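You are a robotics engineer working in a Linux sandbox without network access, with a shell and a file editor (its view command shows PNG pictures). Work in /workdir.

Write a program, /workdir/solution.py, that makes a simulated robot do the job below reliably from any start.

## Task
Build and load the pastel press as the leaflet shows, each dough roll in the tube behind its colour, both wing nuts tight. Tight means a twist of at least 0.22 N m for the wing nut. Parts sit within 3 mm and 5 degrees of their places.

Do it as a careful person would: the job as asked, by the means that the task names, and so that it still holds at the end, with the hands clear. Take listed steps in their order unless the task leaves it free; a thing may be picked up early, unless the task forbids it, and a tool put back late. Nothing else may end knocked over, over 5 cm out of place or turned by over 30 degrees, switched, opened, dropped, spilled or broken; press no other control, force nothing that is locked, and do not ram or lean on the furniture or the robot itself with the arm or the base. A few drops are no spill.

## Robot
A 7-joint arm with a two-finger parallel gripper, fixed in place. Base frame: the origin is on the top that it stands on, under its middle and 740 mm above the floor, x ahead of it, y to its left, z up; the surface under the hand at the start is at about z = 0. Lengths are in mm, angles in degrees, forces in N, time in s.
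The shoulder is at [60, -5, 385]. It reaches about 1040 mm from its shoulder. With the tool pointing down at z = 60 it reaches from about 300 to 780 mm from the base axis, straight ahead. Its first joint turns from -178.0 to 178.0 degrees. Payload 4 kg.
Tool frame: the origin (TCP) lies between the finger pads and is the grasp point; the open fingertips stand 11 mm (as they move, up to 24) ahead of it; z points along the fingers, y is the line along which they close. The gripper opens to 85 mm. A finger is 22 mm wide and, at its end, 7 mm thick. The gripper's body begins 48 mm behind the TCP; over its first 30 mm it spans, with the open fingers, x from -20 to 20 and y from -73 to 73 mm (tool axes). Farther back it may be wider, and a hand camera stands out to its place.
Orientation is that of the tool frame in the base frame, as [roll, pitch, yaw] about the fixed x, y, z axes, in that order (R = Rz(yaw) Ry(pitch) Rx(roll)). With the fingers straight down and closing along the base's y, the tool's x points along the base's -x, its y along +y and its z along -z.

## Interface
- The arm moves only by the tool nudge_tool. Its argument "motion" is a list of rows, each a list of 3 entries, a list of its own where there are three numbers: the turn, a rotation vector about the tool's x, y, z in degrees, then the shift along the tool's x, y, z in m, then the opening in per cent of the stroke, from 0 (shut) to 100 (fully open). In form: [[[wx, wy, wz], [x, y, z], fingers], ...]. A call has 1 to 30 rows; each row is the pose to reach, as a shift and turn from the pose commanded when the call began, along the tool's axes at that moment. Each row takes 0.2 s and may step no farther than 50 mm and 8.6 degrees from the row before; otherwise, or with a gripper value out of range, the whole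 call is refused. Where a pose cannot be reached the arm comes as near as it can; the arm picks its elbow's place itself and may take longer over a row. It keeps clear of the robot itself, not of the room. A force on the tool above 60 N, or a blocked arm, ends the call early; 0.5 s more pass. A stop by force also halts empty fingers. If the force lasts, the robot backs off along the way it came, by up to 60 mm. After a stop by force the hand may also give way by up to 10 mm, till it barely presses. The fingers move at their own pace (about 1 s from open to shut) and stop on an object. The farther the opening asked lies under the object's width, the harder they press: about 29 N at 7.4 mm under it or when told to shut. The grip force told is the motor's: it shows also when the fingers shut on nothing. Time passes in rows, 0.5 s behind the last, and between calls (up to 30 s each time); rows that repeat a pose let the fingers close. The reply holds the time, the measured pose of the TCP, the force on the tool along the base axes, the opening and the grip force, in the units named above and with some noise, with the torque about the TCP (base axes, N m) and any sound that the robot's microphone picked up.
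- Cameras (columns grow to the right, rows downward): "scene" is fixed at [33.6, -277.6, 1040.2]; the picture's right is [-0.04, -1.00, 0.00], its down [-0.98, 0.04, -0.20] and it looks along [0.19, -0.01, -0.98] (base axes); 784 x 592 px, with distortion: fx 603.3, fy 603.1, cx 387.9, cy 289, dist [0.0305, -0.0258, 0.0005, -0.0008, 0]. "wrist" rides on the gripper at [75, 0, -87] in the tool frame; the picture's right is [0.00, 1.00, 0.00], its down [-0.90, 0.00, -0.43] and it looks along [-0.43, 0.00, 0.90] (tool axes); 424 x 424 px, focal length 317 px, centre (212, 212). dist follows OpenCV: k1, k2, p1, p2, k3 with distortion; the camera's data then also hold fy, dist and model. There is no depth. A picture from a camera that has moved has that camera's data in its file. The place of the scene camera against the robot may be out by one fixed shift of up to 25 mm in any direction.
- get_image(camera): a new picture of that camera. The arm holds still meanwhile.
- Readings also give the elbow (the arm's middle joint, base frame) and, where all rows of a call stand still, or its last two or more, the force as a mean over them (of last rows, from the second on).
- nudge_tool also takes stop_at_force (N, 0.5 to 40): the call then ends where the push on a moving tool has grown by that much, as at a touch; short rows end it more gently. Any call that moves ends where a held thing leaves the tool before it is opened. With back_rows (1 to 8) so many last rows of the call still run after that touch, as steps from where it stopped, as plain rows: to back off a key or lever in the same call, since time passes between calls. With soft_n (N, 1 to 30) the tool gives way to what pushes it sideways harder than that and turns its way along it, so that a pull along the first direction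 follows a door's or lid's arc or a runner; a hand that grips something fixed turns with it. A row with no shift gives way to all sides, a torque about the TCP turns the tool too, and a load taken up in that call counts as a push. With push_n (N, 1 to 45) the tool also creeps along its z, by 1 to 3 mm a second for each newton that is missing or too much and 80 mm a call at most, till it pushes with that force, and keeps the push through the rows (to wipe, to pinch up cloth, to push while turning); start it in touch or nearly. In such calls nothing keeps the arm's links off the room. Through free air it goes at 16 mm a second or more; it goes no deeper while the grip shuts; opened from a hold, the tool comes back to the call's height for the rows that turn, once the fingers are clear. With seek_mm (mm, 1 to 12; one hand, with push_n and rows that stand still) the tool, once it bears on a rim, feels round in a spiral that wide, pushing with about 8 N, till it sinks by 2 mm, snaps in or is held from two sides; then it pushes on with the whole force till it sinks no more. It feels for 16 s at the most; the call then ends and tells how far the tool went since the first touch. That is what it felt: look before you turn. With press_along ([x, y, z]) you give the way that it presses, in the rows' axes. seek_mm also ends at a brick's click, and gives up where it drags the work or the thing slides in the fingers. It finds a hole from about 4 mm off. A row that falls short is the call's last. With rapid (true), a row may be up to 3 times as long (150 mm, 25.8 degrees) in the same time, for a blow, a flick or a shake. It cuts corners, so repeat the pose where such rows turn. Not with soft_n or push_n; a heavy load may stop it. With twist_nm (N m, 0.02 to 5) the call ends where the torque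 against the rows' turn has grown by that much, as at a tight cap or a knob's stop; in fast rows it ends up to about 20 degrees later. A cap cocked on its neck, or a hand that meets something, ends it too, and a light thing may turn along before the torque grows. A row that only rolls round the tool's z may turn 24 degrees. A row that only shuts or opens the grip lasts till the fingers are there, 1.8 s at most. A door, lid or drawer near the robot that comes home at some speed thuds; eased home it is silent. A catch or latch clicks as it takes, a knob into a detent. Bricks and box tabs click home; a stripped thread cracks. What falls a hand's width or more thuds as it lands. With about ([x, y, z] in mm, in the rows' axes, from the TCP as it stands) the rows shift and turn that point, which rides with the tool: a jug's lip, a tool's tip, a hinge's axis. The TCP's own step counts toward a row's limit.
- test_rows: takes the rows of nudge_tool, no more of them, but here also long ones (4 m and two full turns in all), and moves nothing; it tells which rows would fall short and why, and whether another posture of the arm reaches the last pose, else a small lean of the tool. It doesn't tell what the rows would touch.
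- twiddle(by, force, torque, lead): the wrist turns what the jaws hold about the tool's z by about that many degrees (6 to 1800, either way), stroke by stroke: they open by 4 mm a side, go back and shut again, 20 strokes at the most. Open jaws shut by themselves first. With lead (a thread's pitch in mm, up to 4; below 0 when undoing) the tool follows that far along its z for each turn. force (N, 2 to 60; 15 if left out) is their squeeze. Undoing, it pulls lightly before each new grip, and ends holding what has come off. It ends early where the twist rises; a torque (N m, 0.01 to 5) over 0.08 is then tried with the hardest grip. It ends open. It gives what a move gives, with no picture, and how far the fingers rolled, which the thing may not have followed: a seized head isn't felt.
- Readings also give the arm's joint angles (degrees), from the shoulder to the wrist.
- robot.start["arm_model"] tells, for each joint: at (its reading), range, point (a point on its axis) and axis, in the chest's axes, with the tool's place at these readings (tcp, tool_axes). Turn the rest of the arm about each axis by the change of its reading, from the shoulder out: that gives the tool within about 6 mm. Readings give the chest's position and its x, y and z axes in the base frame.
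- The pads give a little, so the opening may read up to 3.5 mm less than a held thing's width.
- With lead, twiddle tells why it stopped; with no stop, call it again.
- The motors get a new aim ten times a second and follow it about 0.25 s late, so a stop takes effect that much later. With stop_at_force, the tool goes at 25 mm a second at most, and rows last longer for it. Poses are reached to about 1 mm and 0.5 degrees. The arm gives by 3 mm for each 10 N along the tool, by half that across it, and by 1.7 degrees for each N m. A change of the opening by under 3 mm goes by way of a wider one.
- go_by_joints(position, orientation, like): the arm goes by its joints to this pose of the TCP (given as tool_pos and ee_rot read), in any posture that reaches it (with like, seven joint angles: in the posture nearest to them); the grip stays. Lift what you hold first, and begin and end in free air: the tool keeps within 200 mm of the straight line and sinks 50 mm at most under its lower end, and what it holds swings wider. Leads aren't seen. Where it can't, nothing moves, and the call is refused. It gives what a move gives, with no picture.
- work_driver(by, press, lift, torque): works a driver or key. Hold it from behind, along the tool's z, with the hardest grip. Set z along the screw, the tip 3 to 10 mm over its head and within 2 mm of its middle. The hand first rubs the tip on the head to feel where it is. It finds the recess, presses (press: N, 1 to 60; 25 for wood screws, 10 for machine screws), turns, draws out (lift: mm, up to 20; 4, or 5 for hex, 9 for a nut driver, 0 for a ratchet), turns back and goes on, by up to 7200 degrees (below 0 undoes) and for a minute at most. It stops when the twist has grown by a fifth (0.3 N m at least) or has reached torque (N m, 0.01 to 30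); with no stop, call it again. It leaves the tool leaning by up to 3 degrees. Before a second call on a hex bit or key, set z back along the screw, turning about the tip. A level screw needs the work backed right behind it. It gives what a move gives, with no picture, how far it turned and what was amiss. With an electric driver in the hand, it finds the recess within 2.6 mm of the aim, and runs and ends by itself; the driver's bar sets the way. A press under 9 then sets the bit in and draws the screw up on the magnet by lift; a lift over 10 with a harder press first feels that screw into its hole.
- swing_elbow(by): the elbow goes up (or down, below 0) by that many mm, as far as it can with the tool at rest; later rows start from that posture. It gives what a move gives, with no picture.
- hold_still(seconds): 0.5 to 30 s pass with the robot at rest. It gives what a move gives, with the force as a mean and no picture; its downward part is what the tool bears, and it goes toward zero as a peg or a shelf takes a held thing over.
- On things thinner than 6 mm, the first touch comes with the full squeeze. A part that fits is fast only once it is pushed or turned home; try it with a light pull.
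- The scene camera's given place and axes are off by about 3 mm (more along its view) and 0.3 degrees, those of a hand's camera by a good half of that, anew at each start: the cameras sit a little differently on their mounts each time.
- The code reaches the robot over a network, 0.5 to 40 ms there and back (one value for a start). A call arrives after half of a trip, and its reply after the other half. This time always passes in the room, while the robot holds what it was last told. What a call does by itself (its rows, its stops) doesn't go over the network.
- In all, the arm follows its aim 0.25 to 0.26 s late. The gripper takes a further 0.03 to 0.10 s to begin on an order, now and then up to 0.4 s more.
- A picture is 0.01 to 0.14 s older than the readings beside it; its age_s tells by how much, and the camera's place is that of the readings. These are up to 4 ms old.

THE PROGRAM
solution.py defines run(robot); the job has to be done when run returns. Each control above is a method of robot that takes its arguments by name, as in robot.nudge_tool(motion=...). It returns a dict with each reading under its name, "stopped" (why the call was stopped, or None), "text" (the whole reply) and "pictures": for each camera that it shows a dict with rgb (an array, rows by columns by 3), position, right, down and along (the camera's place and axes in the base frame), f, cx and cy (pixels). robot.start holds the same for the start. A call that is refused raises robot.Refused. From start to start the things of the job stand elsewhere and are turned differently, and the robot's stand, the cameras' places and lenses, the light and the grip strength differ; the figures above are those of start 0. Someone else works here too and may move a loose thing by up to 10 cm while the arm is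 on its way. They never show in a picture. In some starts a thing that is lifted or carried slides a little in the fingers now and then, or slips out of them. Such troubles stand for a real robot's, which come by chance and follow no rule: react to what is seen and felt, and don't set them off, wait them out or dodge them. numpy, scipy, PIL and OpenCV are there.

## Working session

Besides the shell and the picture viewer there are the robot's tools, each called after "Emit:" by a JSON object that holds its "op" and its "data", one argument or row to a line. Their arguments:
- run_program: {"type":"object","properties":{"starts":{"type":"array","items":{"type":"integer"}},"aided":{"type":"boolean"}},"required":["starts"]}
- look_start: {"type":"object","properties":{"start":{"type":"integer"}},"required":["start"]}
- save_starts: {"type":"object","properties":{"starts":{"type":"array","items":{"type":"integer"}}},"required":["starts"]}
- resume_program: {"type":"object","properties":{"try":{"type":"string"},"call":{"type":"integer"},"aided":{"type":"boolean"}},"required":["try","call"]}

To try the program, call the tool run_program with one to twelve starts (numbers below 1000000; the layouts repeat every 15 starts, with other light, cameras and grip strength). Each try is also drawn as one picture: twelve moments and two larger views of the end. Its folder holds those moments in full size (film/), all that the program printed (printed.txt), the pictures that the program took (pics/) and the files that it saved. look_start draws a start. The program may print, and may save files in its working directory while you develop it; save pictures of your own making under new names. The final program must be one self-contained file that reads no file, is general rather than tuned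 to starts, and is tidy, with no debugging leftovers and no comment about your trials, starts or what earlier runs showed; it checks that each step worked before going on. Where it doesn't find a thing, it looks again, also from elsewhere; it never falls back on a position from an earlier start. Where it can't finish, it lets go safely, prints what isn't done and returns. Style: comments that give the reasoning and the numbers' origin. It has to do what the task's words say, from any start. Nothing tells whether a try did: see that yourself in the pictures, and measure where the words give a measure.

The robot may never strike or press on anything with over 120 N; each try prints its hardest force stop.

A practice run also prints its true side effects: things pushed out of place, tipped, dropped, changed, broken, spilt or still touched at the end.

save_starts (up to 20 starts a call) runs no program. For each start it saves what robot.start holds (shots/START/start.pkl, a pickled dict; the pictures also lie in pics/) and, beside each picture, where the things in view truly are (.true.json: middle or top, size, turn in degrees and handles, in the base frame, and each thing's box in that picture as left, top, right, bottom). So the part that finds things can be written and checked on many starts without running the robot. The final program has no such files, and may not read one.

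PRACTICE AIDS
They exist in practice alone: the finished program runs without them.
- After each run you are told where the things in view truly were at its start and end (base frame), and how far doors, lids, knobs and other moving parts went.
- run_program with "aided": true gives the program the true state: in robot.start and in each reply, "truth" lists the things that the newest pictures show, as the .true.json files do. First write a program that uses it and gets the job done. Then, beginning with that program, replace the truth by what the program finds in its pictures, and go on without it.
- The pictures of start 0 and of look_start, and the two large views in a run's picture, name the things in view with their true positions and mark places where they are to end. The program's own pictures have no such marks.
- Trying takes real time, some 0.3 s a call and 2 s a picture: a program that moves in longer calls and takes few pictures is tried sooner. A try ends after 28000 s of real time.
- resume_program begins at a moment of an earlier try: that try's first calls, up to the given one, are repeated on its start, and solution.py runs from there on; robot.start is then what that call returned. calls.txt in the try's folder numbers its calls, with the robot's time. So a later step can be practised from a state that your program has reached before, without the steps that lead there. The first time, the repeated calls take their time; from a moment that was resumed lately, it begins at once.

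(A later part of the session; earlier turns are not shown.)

```bash
cd /workdir && cat src/30_vision.py src/40_kinematics.py src/50_arm.py
```

```text
# ---------------------------------------------------------------------------
# Seeing: a part's edges are projected into the pictures and its pose is moved
# till they lie on the edges found there.
# ---------------------------------------------------------------------------

# Ranges of the three tone values for each colour, once the camera's cast is taken out.
TONES = {
    "green": ((3.2, 6.0), (-0.26, -0.11), (-0.2, 0.03)),      # the table, and the press base
    "board": ((3.8, 6.0), (0.04, 0.15), (-0.3, -0.12)),
    "rack": ((3.8, 6.0), (0.16, 0.3), (-0.42, -0.24)),
    "walnut": ((3.4, 5.1), (0.17, 0.32), (-0.2, -0.06)),
    "white": ((4.85, 6.0), (-0.03, 0.04), (-0.07, 0.03)),
    "pale": ((3.8, 6.0), (-0.04, 0.08), (-0.12, 0.06)),       # white, in the shade of a tube
    "steel": ((4.35, 6.0), (-0.06, 0.04), (-0.06, 0.08)),
    "skylit": ((4.9, 6.0), (-0.13, 0.0), (0.04, 0.14)),       # steel that mirrors the daylight
    "black": ((2.0, 4.52), (-0.075, 0.05), (-0.05, 0.1)),
    "brass": ((2.8, 5.4), (0.08, 0.7), (-2.5, -0.6)),
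    "yellow": ((3.6, 5.4), (0.15, 0.38), (-1.2, -0.62)),
    "blue": ((3.0, 5.2), (-0.4, -0.05), (0.5, 1.2)),
    "brown": ((3.2, 5.0), (0.45, 0.8), (-0.4, -0.12)),
}
TONE_BLUR = np.array([0.12, 0.03, 0.04], np.float32)
TABLE_TONE = np.array([4.68, -0.17, -0.10])
DOUGH = ("yellow", "blue", "brown", "white")
WOODS = ("board", "rack", "walnut")
GROUND = WOODS + ("green",)


class Camera:
    """A pinhole camera at a pose, with the solids of the hand in front of it."""

    def __init__(self, T, focal, centre, size, hand=()):
        self.T, self.focal, self.centre, self.size, self.hand = T, focal, centre, size, list(hand)

    @property
    def eye(self):
        return self.T[:3, 3]

    def project(self, points):
        p = (points - self.eye) @ self.T[:3, :3]
        return p[..., :2] / np.maximum(p[..., 2:], 1.0) * self.focal + self.centre

    def ray(self, pixels):
        p = (np.asarray(pixels, float) - self.centre) / self.focal
        return np.concatenate([p, np.ones_like(p[..., :1])], -1) @ self.T[:3, :3].T

    def on_level(self, pixels, z):
        d = self.ray(pixels)
        return self.eye + d * (z - self.eye[2]) / np.minimum(d[..., 2:], -1e-3)

    def inside(self, pixels, border=3):
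        return ((pixels > border) & (pixels < self.size - 1 - border)).all(-1)

    def sees(self, points, others=()):
        """Which points are in the picture and hidden neither by the hand nor by other solids."""
        seen = self.inside(self.project(points))
        if not seen.any():
            return seen
        # Only solids that reach into the cone from the eye round the points can hide any.
        rays = unit(points[seen] - self.eye)
        middle = unit(rays.mean(0))
        cone = np.arccos(min((rays @ middle).min(), 1))
        for solids, grow in ((self.hand, 1.5), (others, -0.4)):
            for solid in solids:
                to = solid.T[:3, 3] - self.eye
                far = np.sqrt(to @ to)
                if far < solid.radius + 3 or np.arccos(to @ middle / far * 0.999999) < cone + np.arcsin((solid.radius + 3) / far):
                    seen[seen] = solid.crossing(points[seen], self.eye, grow) == 0
        return seen


class View(Camera):
    """A picture, freed of distortion, with its camera."""

    def __init__(self, picture):
        u, _, vt = np.linalg.svd(np.c_[picture["right"], picture["down"], picture["along"]])
        self.given = pose(picture["position"], u @ vt)
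        rgb = picture["rgb"]
        focal = np.array([picture["f"], picture.get("fy", picture["f"])])
        centre = np.array([picture["cx"], picture["cy"]]) - 0.5    # counted from a pixel's middle
        super().__init__(self.given, focal, centre, np.array(rgb.shape[1::-1]))
        if "dist" in picture:
            K = np.array([[focal[0], 0, centre[0]], [0, focal[1], centre[1]], [0, 0, 1]])
            rgb = cv2.undistort(rgb, K, np.array(picture["dist"], float))
        self.rgb = rgb  #dev
        self.smooth = cv2.GaussianBlur(rgb.astype(np.float32), (0, 0), 0.6)
        # Tone: the log of the brightness, and the logs of red and of blue over green.
        log = np.log(self.smooth + 8)
        self.tone = np.dstack([log.mean(2), log[..., 0] - log[..., 1], log[..., 2] - log[..., 1]])
        self.likenesses = {}

    @property
    def tool(self):
        """The tool's pose when a picture of the hand camera was taken."""
        return self.given @ inverse(MOUNT)

    def remove_cast(self, cast):
        """Takes the camera's cast out of the tones; an overexposed pixel has lost some or all of it already."""
        overexposed = self.smooth.max(2, keepdims=True) > 250
        self.tone -= np.where(overexposed, np.clip(self.tone, np.minimum(cast, 0), np.maximum(cast, 0)), cast)
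        self.likenesses = {}

    def likeness(self, colours):
        """For each pixel, 0 to 1: how much it looks like one of these colours."""
        if colours not in self.likenesses:
            # Only the ground's is needed all the time; keeping them all would fill the memory.
            self.likenesses, maps = {key: value for key, value in self.likenesses.items() if key == GROUND}, []
            for low, high in (np.array(TONES[colour], np.float32).T for colour in colours):
                beyond = np.maximum(np.maximum(low - self.tone, self.tone - high), 0) / TONE_BLUR
                maps.append(np.exp(-0.5 * np.square(beyond).sum(2)))
            self.likenesses[colours] = np.max(maps, 0)
        return self.likenesses[colours]

    def cover(self, solids):
        """The pixels that these solids cover."""
        mask = np.zeros(self.size[::-1], np.uint8)
        for solid in solids:
            points = solid.outline()
            points = points[(points - self.eye) @ self.T[:3, 2] > 10]
            if len(points) > 2:
                corners = np.round(self.project(points) * 8).astype(np.int32)
                cv2.fillConvexPoly(mask, cv2.convexHull(corners), 1, shift=3)
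        return mask

    def sample(self, pixels, image=None):
        """The image's values at an array of pixel places."""
        image = self.smooth if image is None else image
        flat = pixels.reshape(-1, 2).astype(np.float32)
        # remap takes maps with sides under 32768 only, so the list is folded.
        folded = np.pad(flat, ((0, -len(flat) % 512 + 512), (0, 0))).reshape(-1, 512, 2)
        values = cv2.remap(image, folded, None, cv2.INTER_LINEAR, borderMode=cv2.BORDER_REPLICATE)
        return values.reshape(-1, *image.shape[2:])[:len(flat)].reshape(pixels.shape[:-1] + image.shape[2:])

    def contour(self, model, T, others=()):
        """The visible edge points of a part, with their pixels and normals in the picture."""
        points, tangents = model.contour(apply(inverse(T), self.eye))
        points, tangents = apply(T, points), tangents @ T[:3, :3].T
        seen = self.sees(points, [s.moved(T) for s in model.solids] + list(others))
        points, tangents = points[seen], tangents[seen]
        pixels = self.project(points)
        along = self.project(points + 0.1 * tangents) - pixels
        # An edge seen nearly end-on is crowded into few pixels and has no direction.
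        scale = 0.1 * self.focal[0] / np.linalg.norm(points - self.eye, axis=1)
        keep = np.linalg.norm(along, axis=1) > 0.3 * scale
        along = unit(along[keep])
        return points[keep], pixels[keep], np.c_[-along[:, 1], along[:, 0]]

    def find_edges(self, pixels, normals, reach):
        """Offset in pixels along each normal to the nearest clear edge, and its weight (0 to 1)."""
        steps = np.arange(-np.ceil(reach) - 1.5, np.ceil(reach) + 1.6, 0.5)
        sideways = normals[:, ::-1] * (1, -1)
        grid = pixels[:, None] + steps[:, None] * normals[:, None]
        left, mid, right = (self.sample(grid + s * sideways[:, None]) for s in (-1, 0, 1))
        profile = (left + mid + right) / 3
        across = np.linalg.norm(profile[:, 2:] - profile[:, :-2], axis=2)
        lengthwise = np.linalg.norm(right - left, axis=2)[:, 1:-1] / 2
        # A step counts against the local brightness, as edges in shade are fainter.
        floor = 2.0 + 0.025 * profile[:, 1:-1].mean(2)
        before, here, after = across[:, :-2], across[:, 1:-1], across[:, 2:]
        steps, floor, lengthwise = steps[2:-2], floor[:, 1:-1], lengthwise[:, 1:-1]
        clear = (here >= before) & (here > after) & (here > floor) & (lengthwise < 0.6 * here)
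        strength = clear * here / (here + 2 * floor)
        best = np.argmax(strength * np.exp(-0.5 * (steps / (0.8 * reach)) ** 2), axis=1)
        i = np.arange(len(best)), best
        bend = np.minimum(before[i] - 2 * here[i] + after[i], -1e-6)
        return steps[best] + np.clip(0.25 * (before[i] - after[i]) / bend, -0.25, 0.25), strength[i]

    def slopes(self, points, normals):
        """How many pixels each point moves along its normal per mm along the base axes."""
        p = (points - self.eye) @ self.T[:3, :3]
        n = normals * self.focal / p[:, 2:]
        return np.c_[n, -(n * p[:, :2]).sum(1) / p[:, 2]] @ self.T[:3, :3].T


def colour_cast(views):
    """The brightness and tint that the camera and the light add, judged by the table: the greenest large area."""
    tones = np.vstack([view.tone[::4, ::4].reshape(-1, 3) for view in views])
    tones = tones[(tones[:, 0] > 3.6) & (np.abs(tones[:, 2] - TABLE_TONE[2]) < 0.35)]
    table = np.percentile(tones[:, 1], 12)
    for _ in range(3):
        near = tones[np.abs(tones[:, 1] - table) < 0.05]
        table = np.median(near[:, 1])
    return (np.median(near, 0) - TABLE_TONE).astype(np.float32)


def edge_equations(view, model, T, others, reach, pivot):
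    """Rows that tie a small shift and turn of the part about the pivot to the edges' offsets."""
    points, pixels, normals = view.contour(model, T, others)
    offsets, weights = view.find_edges(pixels, normals, reach)
    slopes = view.slopes(points, normals)
    return np.c_[slopes, np.radians(np.cross(points - pivot, slopes))], offsets, weights


def robust_solve(A, b, weights, stiffness, pull, scale):
    """Least squares with a prior, in which rows far off by the scale count little."""
    x = np.zeros(A.shape[1])
    for _ in range(4):
        # Edge points scatter by about 0.3 pixel and neighbours err alike: 0.6 pixel each.
        w = weights / (1 + ((b - A @ x) / scale) ** 2) ** 2 / 0.6 ** 2
        H = (A * w[:, None]).T @ A + stiffness
        x = np.linalg.solve(H, A.T @ (w * b) + pull)
    return x, H


def moved_about(T, pivot, step):
    return pose(pivot + step[:3]) @ turn(step[3:]) @ pose(-pivot) @ T


def support(views, model, T, others=()):
    """The share of the part's visible edge points that lie on an edge, and their number."""
    hits = []
    for view in views:
        _, pixels, normals = view.contour(model, T, others)
        offsets, weights = view.find_edges(pixels, normals, 1.0)
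        hits.append(np.minimum(weights / 0.5, 1) * np.exp(-0.5 * (offsets / 0.9) ** 2))
    hits = np.concatenate(hits)
    return hits.sum() / (len(hits) + 5), len(hits)


def fit(views, model, T, spread, others=(), reaches=(5, 3, 2, 1.5, 1.5), axes=np.eye(3), pivot=None):
    """The part's pose that best fits the views.

    spread holds how far the pose may be from T: mm along and degrees about the given axes.
    """
    pivot = apply(T, model.middle) if pivot is None else pivot
    frame = np.kron(np.eye(2), axes)
    stiffness = frame @ np.diag(1 / np.square(np.array(spread, float))) @ frame.T
    total = np.zeros(6)
    for reach in reaches:
        now = moved_about(T, pivot, total)
        rows = [edge_equations(v, model, now, others, reach, pivot + total[:3]) for v in views]
        A, b, w = (np.concatenate(part) for part in zip(*rows))
        total += robust_solve(A, b, w, stiffness, -stiffness @ total, 0.6 * reach)[0]
    return moved_about(T, pivot, total)


def fit_tall(views, model, T, spread, others):
    """The best fit of the press and its support, begun from several tilts.

    A degree of tilt moves the studs' ends by 2.4 mm, which takes them out of the edges' reach.
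    """
    tilts = [(0, 0)] + [(1.4 * math.cos(a), 1.4 * math.sin(a)) for a in np.arange(6) * math.pi / 3]
    foot = apply(T, PLATE_TOP * Z)
    fits = [fit(views, model, moved_about(T, foot, np.r_[0, 0, 0, tilt, 0]), spread, others) for tilt in tilts]
    return max(((T, support(views, model, T, others)[0]) for T in fits), key=lambda entry: entry[1])


def calibrate(views, things, spreads):
    """The hand camera's true pose against its given one, from parts seen from several sides.

    The parts' poses and the camera's are fitted together; views and things are updated.
    """
    # The mount is off by about 2 mm and 0.2 degrees.
    spread = np.concatenate([[2.5, 2.5, 2.5, 0.3, 0.3, 0.3]] + list(spreads))
    stiffness = np.diag(1 / np.square(spread))
    starts, pivots = [t.T for t in things], [t.middle for t in things]
    total = np.zeros(len(spread))
    for reach in (5, 4, 3, 2, 1.5, 1.5, 1.5):
        rows = []
        for view in views:
            for i, thing in enumerate(things):
                others = [s for t in things if t is not thing for s in t.solids()]
                J, b, w = edge_equations(view, thing.model, thing.T, others, reach, thing.middle)
                A = np.zeros((len(b), len(total)))
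                A[:, 6 * i + 6:6 * i + 12] = J
                # Moving the camera shows like moving the part the other way.
                about_eye = J[:, 3:] + np.radians(np.cross(thing.middle - view.eye, J[:, :3]))
                A[:, :6] = -np.c_[J[:, :3] @ view.T[:3, :3], about_eye @ view.T[:3, :3]]
                rows.append((A, b, w))
        A, b, w = (np.concatenate(part) for part in zip(*rows))
        total += robust_solve(A, b, w, stiffness, -stiffness @ total, 0.6 * reach)[0]
        correction = pose(total[:3]) @ turn(total[3:6])
        for view in views:
            view.T = view.given @ correction
        for i, thing in enumerate(things):
            thing.T = moved_about(starts[i], pivots[i], total[6 * i + 6:6 * i + 12])
    return correction


# ---------------------------------------------------------------------------
# The arm's geometry, for judging poses and ways before they are tried.
# ---------------------------------------------------------------------------

class Kinematics:
    """The arm with its elbow straight up (third joint at 0), which has a closed-form solution."""

    def __init__(self, model, chest):
        self.range = np.array(model["range"], float)
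        points, axes = np.array(model["point"]) + chest, unit(np.array(model["axis"]))
        tool = pose(np.array(model["tcp"]) + chest, np.array(model["tool_axes"]).T)
        # Turn every joint back to 0, where the arm stands straight up.
        T, upright = np.eye(4), []
        for point, axis, reading in zip(points, axes, model["at"]):
            upright.append(apply(T, point))
            T = T @ pose(point) @ turn(axis, -reading) @ pose(-point)
        tool = T @ tool
        self.shoulder = np.array([*upright[0][:2], upright[1][2]])
        self.upper_arm = upright[3][2] - upright[1][2]
        self.forearm = upright[5][2] - upright[3][2]
        self.hand = tool[2, 3] - upright[5][2]
        self.sideways = upright[5][1] - upright[0][1]
        self.flange = turn(Z, heading(tool[:3, 0]))

    def joints(self, T):
        """Joint angles for a tool pose, or None where the arm is too short or too long for it."""
        shape = self.shape(T)
        if shape is None:
            return None
        bearing, pitch, elbow, ahead, aside, twist = shape
        fifth, sixth = self.wrist(ahead, aside)
        return np.array([bearing, pitch, 0, elbow, fifth, sixth, twist - fifth])

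    @staticmethod
    def wrist(ahead, aside):
        """The fifth and sixth joints for a bend of the wrist."""
        way, bend = heading((ahead, aside)), math.hypot(ahead, aside)
        if abs(way) > 115:
            way, bend = way - math.copysign(180, way), -bend
        # A slight bend to the side is made by swinging the elbow, not by whirling the fifth joint.
        return way * min(abs(bend) / 20, 1), bend

    def shape(self, T):
        """The angles of shoulder and elbow, the wrist's bend ahead and aside, and its twist.

        Unlike the joints, these change smoothly where the wrist is straight.
        """
        x, y, z = (T[:3, 3] - self.hand * T[:3, 2] - self.shoulder).tolist()
        out = math.sqrt(max(x * x + y * y - self.sideways ** 2, 1.0))
        a, b = self.upper_arm, self.forearm
        cosine = (out * out + z * z - a * a - b * b) / (2 * a * b)
        if abs(cosine) >= 1:
            return None
        elbow = math.acos(cosine)
        pitch = math.atan2(out, z) - math.atan2(b * math.sin(elbow), a + b * cosine)
        bearing = math.atan2(y, x) - math.atan2(self.sideways, out)
        c, s, C, S = math.cos(bearing), math.sin(bearing), math.cos(pitch + elbow), math.sin(pitch + elbow)
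        forearm = np.array([[C * c, C * s, -S], [-s, c, 0], [S * c, S * s, C]])
        R = (forearm @ T[:3, :3] @ self.flange[:3, :3].T).tolist()
        sine = math.hypot(R[0][2], R[1][2]) + 1e-9
        scale = heading((R[2][2], sine)) / sine
        ahead, aside = R[0][2] * scale, -R[1][2] * scale
        fifth = self.wrist(ahead, aside)[0]
        last = (heading((R[0][0] + R[1][1], R[0][1] - R[1][0])) - fifth + 180) % 360 - 180
        return [math.degrees(bearing), math.degrees(pitch), math.degrees(elbow), ahead, aside, fifth + last]

    def tool(self, shape):
        bearing, pitch, elbow, ahead, aside, twist = shape
        T = pose(self.shoulder) @ turn(Z, bearing) @ turn(Y, pitch) @ shift(0, self.sideways, self.upper_arm)
        T = T @ turn(Y, elbow) @ shift(0, 0, self.forearm) @ turn((aside, ahead, 0))
        return T @ turn(Z, -twist) @ shift(0, 0, self.hand) @ self.flange

    def slack(self, T):
        """Degrees left to the nearest joint limit or to a straight elbow; below 0 if none."""
        q = self.joints(T)
        if q is None:
            return -90.0
        # Near full stretch 20 degrees of the elbow are only 11 mm; a folded one gives 5 mm a degree.
        # From 85 degrees on, the elbow has to dodge the stand's pole, which uses up range of the last joint.
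        dodge = max(q[0] - 85, 0)
        return min(150 + q[0], 0.4 * (135 - q[0]), q[3] - 20, 3 * (self.range[3, 1] - 2 - q[3]),
                   self.range[5, 1] - 6 - abs(q[5]), self.range[6, 1] - 8 - abs(q[6]) - 2 * dodge)

    def centred(self, T):
        """The tool's pose rolled so that the last joint is in the middle of its range."""
        joints = self.joints(T)
        return T if joints is None else T @ turn(Z, joints[6])


# ---------------------------------------------------------------------------
# Moving: poses in the base frame are turned into rows for the robot.
# ---------------------------------------------------------------------------

class Trouble(Exception):
    """A step did not work out; it may be tried again."""


def straight(A, B, step=25.0):
    """Poses from A (left out) to B, that many mm and at most 8 degrees apart."""
    move, rotation = difference(A, B)
    n = int(max(np.linalg.norm(move) / step, np.linalg.norm(rotation) / 8) + 0.999) or 1
    return [A @ pose(move * k / n) @ turn(rotation, k / n) for k in range(1, n + 1)]


class Arm:
    """The robot, with its newest readings."""

    def __init__(self, robot):
        self.robot = robot
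        start = robot.start
        self.kinematics = Kinematics(start["arm_model"], np.array(start["chest position"]))
        self.lens = View(start["pictures"]["wrist"])
        self.correction = np.eye(4)     # of the hand camera's given pose
        self.cast = 0.0                 # of its colours
        # The tool's reading lies a fixed fraction of a mm off the frame of the camera's poses.
        self.offset = self.lens.tool[:3, 3] - start["tool_pos"]
        self.read(start)
        self.asked = min(self.opening, STROKE)
        self.aim = self.T               # where the motors' present order takes a free tool
        self.axes = self.T[:3, :3]      # of that order itself, along which the rows count

    def read(self, reply):
        axes = Rotation.from_euler("xyz", reply["ee_rot"], degrees=True).as_matrix()
        self.T = pose(reply["tool_pos"] + self.offset, axes)
        self.opening = reply["grip_width"]
        self.force = np.array(reply.get("mean force", reply["contact_force"]))
        self.torque = np.array(reply["wrist_torque"])
        self.joints = np.array(reply["joint angles"])
        self.stopped = reply["stopped"]

    def nudge(self, rows, **options):
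        """One call of rows (turn, shift in mm), with the fingers left as they were asked."""
        motion = [[list(map(float, rotation)), [float(v) / 1000 for v in move], 100 * self.asked / STROKE]
                  for rotation, move in rows]
        try:
            self.read(self.robot.nudge_tool(motion=motion, **options))
        except self.robot.Refused as refusal:
            raise Trouble(f"a move was refused: {refusal}") from refusal

    def call(self, poses, **options):
        """One call through the poses. True if the last one was reached."""
        self.nudge([(difference(self.aim, T)[1], (T - self.aim)[:3, 3] @ self.axes) for T in poses], **options)
        return self.arrive(poses[-1], self.axes @ self.aim[:3, :3].T @ poses[-1][:3, :3])

    def arrive(self, goal, axes):
        miss, twist = (np.linalg.norm(v) for v in difference(goal, self.T))
        if self.stopped or miss > 6 or twist > 3:
            self.aim, self.axes = self.T, self.T[:3, :3]
            return False
        # A move ends with a steady error and a fresh one of about 0.4 mm. Taking over less than
        # half of each small miss learns the first without chasing the second.
        self.aim, self.axes = between(goal, self.T, 0.4 if miss < 1.8 else 0.8), axes
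        return True

    def yield_to(self, rows, **options):
        """A call in which something holds the tool, so that a miss says nothing about the arm."""
        self.nudge(rows, **options)
        self.aim, self.axes = self.T, self.T[:3, :3]

    def roll(self, degrees, step, **options):
        """Rolls the tool about its z by up to 180 degrees, that many a row; gives how far it came."""
        before, n = self.T, int(abs(degrees) / step + 0.999)
        self.yield_to([(degrees * min(k / n, 1) * Z, 0 * Z) for k in range(1, n + 3)], **options)
        return (difference(before, self.T)[1][2] - degrees / 2 + 180) % 360 - 180 + degrees / 2

    def by_joints(self, T):
        """Goes to T in the posture that the ways are planned with; rows let the elbow drift."""
        angles = Rotation.from_matrix(T[:3, :3]).as_euler("xyz", degrees=True)
        self.read(self.robot.go_by_joints(position=list(T[:3, 3] - self.offset), orientation=list(angles),
                                          like=list(self.kinematics.joints(T))))
        return self.arrive(T, T[:3, :3])

    def follow(self, poses, **options):
        """Goes through any number of poses and comes to rest; False if stopped on the way."""
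        while poses:
            # Taking over a miss must not make the first row too long, and a turn vector ends at 180.
            poses = straight(self.aim, poses[0], 48) + poses[1:]
            n = 1
            while n < min(len(poses), 28) and np.linalg.norm(difference(self.aim, poses[n])[1]) < 165:
                n += 1
            # The last row is held, so that the arm is at rest when the readings are taken.
            if not self.call(poses[:n] + [poses[n - 1]] * 2, **options):
                return False
            poses = poses[n:]
        return True

    def line(self, T, step=25.0, **options):
        return self.follow(straight(self.aim, T, step), **options)

    def set_fingers(self, opening):
        opens, self.asked = opening > self.opening, float(np.clip(opening, 0, STROKE))
        self.nudge([(0 * Z, 0 * Z)] * 2)
        if opens:
            self.aim = pose(self.T[:3, 3], self.aim[:3, :3])     # the tool is free now

    def picture(self, camera="wrist"):
        view = View(self.robot.get_image(camera=camera)["pictures"][camera])
        if camera == "wrist":
            view.T = view.given @ self.correction
            view.remove_cast(self.cast)
            view.hand = hand_in_view(view.tool, self.opening)
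        return view
```

```bash
cd /workdir && cat dev/log.py dev/mock.py dev/stress.py dev/f11.py; nproc
```

```text
# ---- development only ----
import pickle as _pickle, time as _time, os as _os, traceback as _tb
np.set_printoptions(precision=2,suppress=True,linewidth=200)
_S={'n':0,'t':0,'k':0}
def desc(T): return '%s yaw %.2f tilt %s'%(T[:3,3],heading(T[:3,0]),np.degrees(T[:2,2]))
def note(*a):
    with open('notes.txt','a') as f: print(_S['n'],'t%.0f'%_S['t'],*[('%.2f'%x if isinstance(x,float) else x) for x in a],file=f)
def truly(thing):
    c=[t for t in _S.get('truth',[]) if thing.model.name in t['name'] and (thing.colour or '') in t['name']]
    if not c: return 'T?'
    t=min(c,key=lambda t:np.linalg.norm(thing.middle-t['centre']))
    return 'T%s t%d'%((t['centre']-thing.middle).round(1),t['tilt'])
def wrong(thing):
    c=[t for t in _S.get('all',{}).values() if thing.model.name in t['name'] and (thing.colour or '') in t['name']]
    return bool(c) and min(np.linalg.norm(thing.middle-t['centre']) for t in c)>4
def show(tag,views,things):
    views=views if isinstance(views,list) else [views]; ims=[]
    for v in views:
        s=2; im=cv2.resize(np.clip(v.rgb,0,255).astype('u1'),None,fx=s,fy=s,interpolation=cv2.INTER_CUBIC)
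        for t in things:
            P,px,n=v.contour(t.model,t.T,[q for u in things if u is not t for q in u.solids()])
            if not len(P): continue
            o,w=v.find_edges(px,n,1.5)
            for p,oo,ww in zip(px,o,w):
                q=np.round((p+0.5)*s-0.5).astype(int)
                im[q[1]:q[1]+2,q[0]:q[0]+2]=(0,255,0) if ww>0 and abs(oo)<0.5 else ((255,255,0) if ww>0 and abs(oo)<1.2 else (255,0,0))
        ims.append(im)
    if ims:
        while len(ims)>3 and len(ims)%3: ims.append(0*ims[0])
        cv2.imwrite('s%04d_%s.jpg'%(_S['n'],tag),np.vstack([np.hstack(ims[i:i+3]) for i in range(0,len(ims),3)])[...,::-1])
def _names():
    d={id(v):('g',k) for k,v in globals().items() if isinstance(v,Model) or (isinstance(v,type) and v.__module__==Model.__module__)}
    d.update({id(f):('f',m.name,i) for m,fs in FACES.items() for i,f in enumerate(fs)}); return d
def snap(tag,extra):
    job=_S['job']; names=_names(); names[id(job.arm.robot)]=('r',); job.planner.memory,keep={},job.planner.memory
    class P(_pickle.Pickler):
        def persistent_id(s,o): return names.get(id(o))
    c=job.room.clutter; lens=job.arm.lens; job.arm.lens=Camera(lens.T,lens.focal,lens.centre,lens.size)
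    import gzip
    with gzip.open('snap%04d_%s.pkl'%(_S['n'],tag),'wb',1) as f:
        if c: cl,c.clearance=c.clearance,c.clearance.astype('f2')
        P(f).dump((job,extra))
        if c: c.clearance=cl
    job.planner.memory=keep; job.arm.lens=lens
def unsnap(path,robot=None):
    import gzip
    class U(_pickle.Unpickler):
        def persistent_load(s,p):
            return robot if p[0]=='r' else globals()[p[1]] if p[0]=='g' else [fs for m,fs in FACES.items() if m.name==p[1]][0][p[2]]
    job,extra=U(gzip.open(path)).load()
    if job.room.clutter: job.room.clutter.clearance=job.room.clutter.clearance.astype(float)
    _S['job']=job
    return job,extra
def resumed(job): return job
class _Log:
    def __init__(s,r):
        s._r=r; s.start=r.start; s.Refused=r.Refused; s.f=open('log.pkl','wb'); s.txt=open('log.txt','w')
        s._put('start',{},r.start)
    def _put(s,name,kw,rep):
        _pickle.dump((_S['n'],name,kw,rep),s.f); s.f.flush(); _S['t']=rep.get('t',_S['t']); _S['truth']=rep.get('truth') or _S.get('truth',[])
        _S.setdefault('all',{}).update({(t['name'],tuple(t['centre'])):t for t in _S['truth']})
        k={a:b for a,b in kw.items() if a!='motion'}
        if 'motion' in kw: k['rows']=len(kw['motion']); m=kw['motion'][-1]; k['last']=[np.round(m[0],1).tolist(),np.round(np.array(m[1])*1000,2).tolist(),round(m[2],1)]
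        t=' | '.join(l for l in rep['text'].split('\n') if not l.startswith(('chest','elbow','joints allow')))
        print(_S['n'],name,k,'=>',t,file=s.txt,flush=True)
    def __getattr__(s,name):
        f=getattr(s._r,name)
        def g(**kw):
            if _time.time()-_S.setdefault('t0',_time.time())>9000: _S['t0']+=200; raise RuntimeError('dev time limit')
            try: rep=f(**kw)
            except s.Refused as e:
                _S['n']+=1; print(_S['n'],name,'REFUSED',e,file=s.txt,flush=True); raise
            _S['n']+=1; s._put(name,kw,rep); return rep
        return g
_run=run
RESUME=None
def run(robot):
    t0=_time.time(); c0=_time.process_time()
    global Job
    if RESUME:
        cls=Job; log=_Log(robot); job=unsnap(RESUME,log)[0]; _S['n']=int(RESUME.split('snap')[1][:4])
        job.__dict__.update({k:v for k,v in globals().get('PATCH',lambda j:{})(job).items()})
        try: job.do()
        except Exception: note(_tb.format_exc()); print(_tb.format_exc()[-600:])
        job.stand_clear(); print('undone:',job.undone()); return
    try: _run(_Log(robot))
    except Exception:
        note(_tb.format_exc()); print(_tb.format_exc()[-600:])
    note('END real %.0f cpu %.0f rss %d'%(_time.time()-t0,_time.process_time()-c0,__import__('resource').getrusage(0).ru_maxrss/1024))
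# mock.py run : the recorded survey, then a blind kinematic robot with believing eyes, to shake out slips of the pen
import sys; sys.path.insert(0,'/workdir/dev')
import lib
from lib import *
G=vars(lib)
recs=list(islice(records('/workdir/runs/'+sys.argv[1]),40))
def note(*a):
    if a[0] in ('TROUBLE','--','mount','missing','chips','dragged') or len(sys.argv)>2: print(*[('%.2f'%x if isinstance(x,float) else x) for x in a],flush=True)
G['note']=note
class R:
    class Refused(Exception): pass
    def __init__(s): s.start=recs[0][3]; s.n=0; s.live=False; s.calls=0
    def rep(s,stopped=None):
        q=job.arm.kinematics.joints(s.T)
        return {'tool_pos':s.T[:3,3]-job.arm.offset,'ee_rot':Rotation.from_matrix(s.T[:3,:3]).as_euler('xyz',degrees=True),'grip_width':s.w,'contact_force':[0,0,0],'wrist_torque':[0,0,s.tq],'joint angles':q if q is not None else np.zeros(7),'stopped':stopped}
    def get_image(s,camera):
        if not s.live: return s.old('get_image')
        p=dict(recs[0][3]['pictures'][camera]); C=s.T@MOUNT; p.update(position=C[:3,3],right=C[:3,0],down=C[:3,1],along=C[:3,2]); return {'pictures':{camera:p}}
    def old(s,name):
        while True:
            s.n+=1
            if recs[s.n][1]==name or name!='get_image' and recs[s.n][1]!='get_image': return recs[s.n][3]
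            if name!='get_image': s.n-=1; return recs[s.n][3] if 'tool_pos' in recs[s.n][3] else recs[s.n-1][3]
    def go_by_joints(s,position,orientation,like):
        if not s.live: return s.old('go')
        s.T=pose(position+job.arm.offset,Rotation.from_euler('xyz',orientation,degrees=True).as_matrix()); return s.rep()
    def nudge_tool(s,motion,**o):
        if not s.live: return s.old('nudge_tool')
        s.calls+=1; assert 1<=len(motion)<=30
        prev=np.eye(4)
        for r,m,f in motion:
            P=pose(np.array(m)*1000)@turn(r); a,b=difference(prev,P); prev=P; assert 0<=f<=100
            if np.linalg.norm(a)>50 or np.linalg.norm(b)>(24 if np.abs(b[:2]).max()<1e-6 and np.linalg.norm(a)<1e-6 else 8.6): raise R.Refused('step %s %s'%(a,b))
        fr=sys._getframe(); names=[]
        while fr: names.append(fr.f_code.co_name); loc=fr.f_locals if fr.f_code.co_name in('descend','pick','run_down','pull_up') and 'loc' not in locals() else locals().get('loc'); fr=fr.f_back
        ask=f*0.85; stopped=None; s.tq=0
        if 'descend' in names and 'stop_at_force' in o and (lambda h:h<0)(((s.T@P)-s.home)[:3,3]@Z-(4.5 if 'thread' in names else 0)):
            s.T=s.T@P; s.T[2,3]=s.home[2,3]+(4.5 if 'thread' in names else 0); return s.rep('stopped by force')
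        if 'thread' in names and o.get('stop_at_force')==5: return s.rep('stopped by force')
        s.T=s.T@P
        if 'pick' in names and ask<s.w-3 and s.face and abs(ask-s.face.width+s.face.squeeze)<0.1: s.w=s.face.width; s.hold=ask
        elif abs(ask-s.hold)>0.1: s.hold=-9; s.w=10 if 'drag' in names and ask<1 else 47 if 'run_down' in names and ask<30 else 21 if 'feels' in names and ask<20 else ask
        if 'pull_up' in names and 'roll_to' not in names and 'roll' in names:
            if 'twist_nm' in o: stopped='twist'; s.k=0
            else: s.k+=1; s.tq=0.1*s.k
        return s.rep(stopped)
r=R(); job=Job(r); job.read_the_leaflet(); print('survey done',r.n,[(m.name,c) for m,c in job.scout.missing()],flush=True)
r.live=True; r.T=job.arm.T; r.w=85; r.tq=0; r.hold=-9; r.face=None; r.k=0
# the real looking is run, but its results are thrown away
def believing(cls,name,value):
    real=getattr(cls,name)
    def f(self,*a,**k):
        keep=[(t,t.T) for t in job.room.things+[x for x in a if isinstance(x,Thing)]]; grip=job.hand.grip
        real(self,*a,**k)
        for t,T in keep: t.T=T
        job.hand.grip=grip
        return value
    setattr(cls,name,f)
believing(Finder,'refine',0.8); believing(Hand,'see_grip',True); believing(Scout,'see_press',True); believing(Scout,'shows_roll',True); believing(Scout,'shows_seated',True)
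Scout.fit_press=lambda s,v,T:(T,0.9)
_pick=Handler.pick
def pick(s,t,g): r.face=g.face; return _pick(s,t,g)
Handler.pick=pick
_d=Handler.descend
def descend(s,seat,home,st): r.home=home; return _d(s,seat,home,st)
Handler.descend=descend
job.do(); job.stand_clear(); print('undone:',job.undone(),r.calls)
# stress.py seed0 seed1 : random placements, blind kinematic robot, eyes that believe everything
import sys,time; sys.path.insert(0,'/workdir/dev')
import lib
from lib import *
G=vars(lib); _S=lib._S; _tb=lib._tb
RUNS=['019_start60','019_start61','019_start63','019_start64','019_start69','019_start72','019_start74','019_start67','018_start50','018_start53','018_start55','018_start56','018_start58']
LOG=[]
def note(*a):
    if a[0].startswith(('TROUBLE','--','dragged','cramped')): LOG.append(' '.join(str('%.1f'%x if isinstance(x,float) else x).replace('\n','') for x in a))
G['note']=note
class R:
    class Refused(Exception): pass
    def rep(s,stopped=None):
        q=job.arm.kinematics.joints(s.T)
        return {'tool_pos':s.T[:3,3]-job.arm.offset,'ee_rot':Rotation.from_matrix(s.T[:3,:3]).as_euler('xyz',degrees=True),'grip_width':s.w,'contact_force':[0,0,0],'wrist_torque':[0,0,s.tq],'joint angles':q if q is not None else np.zeros(7),'stopped':stopped}
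    def go_by_joints(s,position,orientation,like):
        s.T=pose(position+job.arm.offset,Rotation.from_euler('xyz',orientation,degrees=True).as_matrix()); return s.rep()
    def nudge_tool(s,motion,**o):
        s.calls+=1; r,m,f=motion[-1]; P=pose(np.array(m)*1000)@turn(r)
        fr=sys._getframe(); names=[]
        while fr: names.append(fr.f_code.co_name); fr=fr.f_back
        ask=f*0.85; stopped=None; s.tq=0
        if 'descend' in names and 'stop_at_force' in o and ((s.T@P)-s.home)[:3,3]@Z-(4.5 if 'thread' in names else 0)<0:
            s.T=s.T@P; s.T[2,3]=s.home[2,3]+(4.5 if 'thread' in names else 0); return s.rep('stopped by force')
        if 'thread' in names and o.get('stop_at_force')==5: return s.rep('stopped by force')
        if 'set_down' in names and o.get('stop_at_force')==2.5 and (s.T@P)[2,3]<s.T[2,3] and s.T[2,3]-(s.T@P)[2,3]<15:
            s.T=shift(0,0,6)@s.T@P; return s.rep('stopped by force')
        s.T=s.T@P
        if 'pick' in names and ask<s.w-3 and s.face and abs(ask-s.face.width+s.face.squeeze)<0.1: s.w=s.face.width; s.hold=ask
        elif abs(ask-s.hold)>0.1: s.hold=-9; s.w=10 if 'drag' in names and ask<1 else 47 if 'run_down' in names and ask<30 else 21 if 'feels' in names and ask<20 else ask
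        if 'pull_up' in names and 'roll_to' not in names and 'roll' in names:
            if 'twist_nm' in o: stopped='twist'; s.k=0
            else: s.k+=1; s.tq=0.1*s.k
        return s.rep(stopped)
class V:
    def __init__(s,T): s.eye=(T@MOUNT)[:3,3]
Hand.picture=lambda s:V(s.arm.T)
Finder.refine=lambda *a,**k:0.8; Hand.see_grip=lambda *a,**k:True; Scout.see_press=lambda *a:True
G['fit']=lambda views,model,T,*a,**k:T
Scout.shows_roll=lambda s,roll:bool(s.look_at(roll,leans=(17,21) if roll.colour=='white' else (0,6,12,17,21))) and not s.__dict__.get('blind')
Scout.shows_seated=lambda s,part,sides:bool(s.look_at(part,[],(24,12,36,48) if part.model.is_round else LEANS))
def settle(room,finder,t):
    seed=flat_pose(*t.T[:2,3],0,heading(t.T[:3,0])); keep=room.things; room.things=[room.board,room.rack]
    T=finder.leanings(t.model,seed)[0]; room.things=keep; return T
Scout.fit_press=lambda s,v,T:(settle(s.room,s.finder,s.room.press[0]),0.9)
Scout.doubt=lambda s,t:None
def recover(s):
    s.free_the_hand(); s.scout.overview(s.scout.on_board(SURVEY))
Job.recover=recover
_pick=Handler.pick
def pick(s,t,g): r.face=g.face; return _pick(s,t,g)
Handler.pick=pick
_d=Handler.descend
def descend(s,seat,home,st): r.home=home; return _d(s,seat,home,st)
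Handler.descend=descend
G['MISHAPS_IN_A_ROW']=1
def scatter(job,rng):
    room=job.room; B=room.board.T; loose=room.loose(); base=room.press[0]
    movers=[base]+[t for t in loose if t.model in (SLAB,BLOCK,BAR,RAM,NUT)]
    room.things=[t for t in room.things if t not in movers]
    HOME={BASE:(0,-45),SLAB:(-250,-80),BLOCK:(-255,0),BAR:(-250,70)}
    for t in movers:
        for k in range(3000):
            m=t.model; rest=STANCES[m][0][0]; yaw=rng.uniform(-180,180)
            if m in HOME:
                x,y=HOME[m]
                if k>0 or rng.random()<(0.8 if m is BASE else 0.45):
                    a=rng.uniform(0,7); d=rng.uniform(40,220); x+=d*np.cos(a); y+=d*np.sin(a)
                else: yaw=0
            elif m is RAM:
                x,y=rng.uniform(-115,440),rng.uniform(-270,180); rest=STANCES[m][rng.choice(3,p=(0.7,0.12,0.18))][0]
            else: x,y=rng.uniform(-135,160),rng.uniform(-20,100)
            t.T=B@flat_pose(x,y,0,yaw); t.T[2,3]=0; t.T=t.T@rest
            out=np.hypot(*t.middle[:2])
            if not (260<out<(620 if m is BASE else 830)) and not (m in HOME and yaw==0): continue
            pts=apply(t.T,m.surface); lv=room.levels(pts)
            if m.radius>40:
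                if lv.max()>9: continue
                t.T=settle(room,job.scout.finder,t)
                if t.T[2,2]<0.99: continue
            else:
                if np.ptp(lv)>0.5 or lv.max()>9: continue
                t.T=shift(0,0,lv.mean())@t.T
            pts=apply(t.T,m.surface)
            if room.clutter.distance(pts).min()<25 or apply(inverse(B),pts)[:,1].max()>200: continue
            if min(s.distance(pts).min() for s in STAND+room.solids(room.board))<(8 if yaw==0 else 20): continue
            break
        else: return False
        room.things.append(t)
    return True
for seed in eval(sys.argv[1]):
    rng=np.random.default_rng(seed); run=RUNS[seed%len(RUNS)]
    while True:
        r=R(); job,_=unsnap(sorted(glob.glob('/workdir/runs/%s/snap*_step.pkl'%run))[1],r)
        if scatter(job,rng): break
    r.T=job.arm.T; r.w=85; r.tq=0; r.hold=-9; r.face=None; r.k=0; r.calls=0
    start=[(str(t),t.middle[:2].round().tolist(),round(heading(t.T[:3,0])),round(t.T[2,2],1)) for t in job.room.things if t.model in (BASE,SLAB,BLOCK,BAR,RAM,NUT)]
    job.slider.handler=job.handler; LOG.clear(); t0=time.time()
    def keep(tag,extra):
        if tag!='step':
            import os; os.makedirs('/workdir/dev/st',exist_ok=True); os.chdir('/workdir/dev/st'); _S['n']=seed; lib._snap(tag,extra)
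    G['snap']=keep
    import io,contextlib
    try:
        with contextlib.redirect_stdout(io.StringIO()): job.do(); job.stand_clear()
    except Exception as e: LOG.append('TROUBLE CRASH '+_tb.format_exc())
    bad=[l for l in LOG if 'TROUBLE' in l]
    print(seed,run,'OK' if job.tight else 'FAIL','%.0fs'%(time.time()-t0),r.calls,'drags',sum('dragged' in l for l in LOG),'cleared',sum('clearing' in l or 'neighbour' in l for l in LOG),'detours',sum(' False ' in l for l in LOG if l[0]=='-'),bad[:2],flush=True)
    if not job.tight: print('    base',start[0],'now',job.room.press[0].middle.round(),[s for s in start if s[0] in bad[-1]],[l[:120] for l in LOG if 'cramped' in l][-1:],flush=True)
# survey of recorded runs, offline
import sys; sys.path.insert(0,'/workdir/dev')
from f9 import *
import resource
for run in sys.argv[1:]:
    t0=time.time(); st,views,truth,cast=load2(run,15); views=views[:6]
    job=Job(FakeRobot(st)); room=job.room; room.set_board(find_board(views)); log=[]
    lib.note=lambda *a: log.append(a)
    job.scout.take_stock(views,SURE); m1=[m.name for m,c in job.scout.missing()]
    job.scout.take_stock(views,LIKELY); room.set_clutter(Clutter(views,room))
    bad=[(str(t),t.middle.round()) for t in room.loose() if t.model is not NUT and min([np.linalg.norm(t.middle-u['centre']) for u in truth if t.model.name in u['name']]+[99])>6]
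    sc={}
    for a in log:
        if a[0]=='found': sc.setdefault(a[1].model.name[:4],[]).append(a[2])
    print(run,m1,[m.name for m,c in job.scout.missing()],bad,{k:float(min(v)) for k,v in sc.items()},'%.0fs'%(time.time()-t0),resource.getrusage(0).ru_maxrss//1024,flush=True)
2
```

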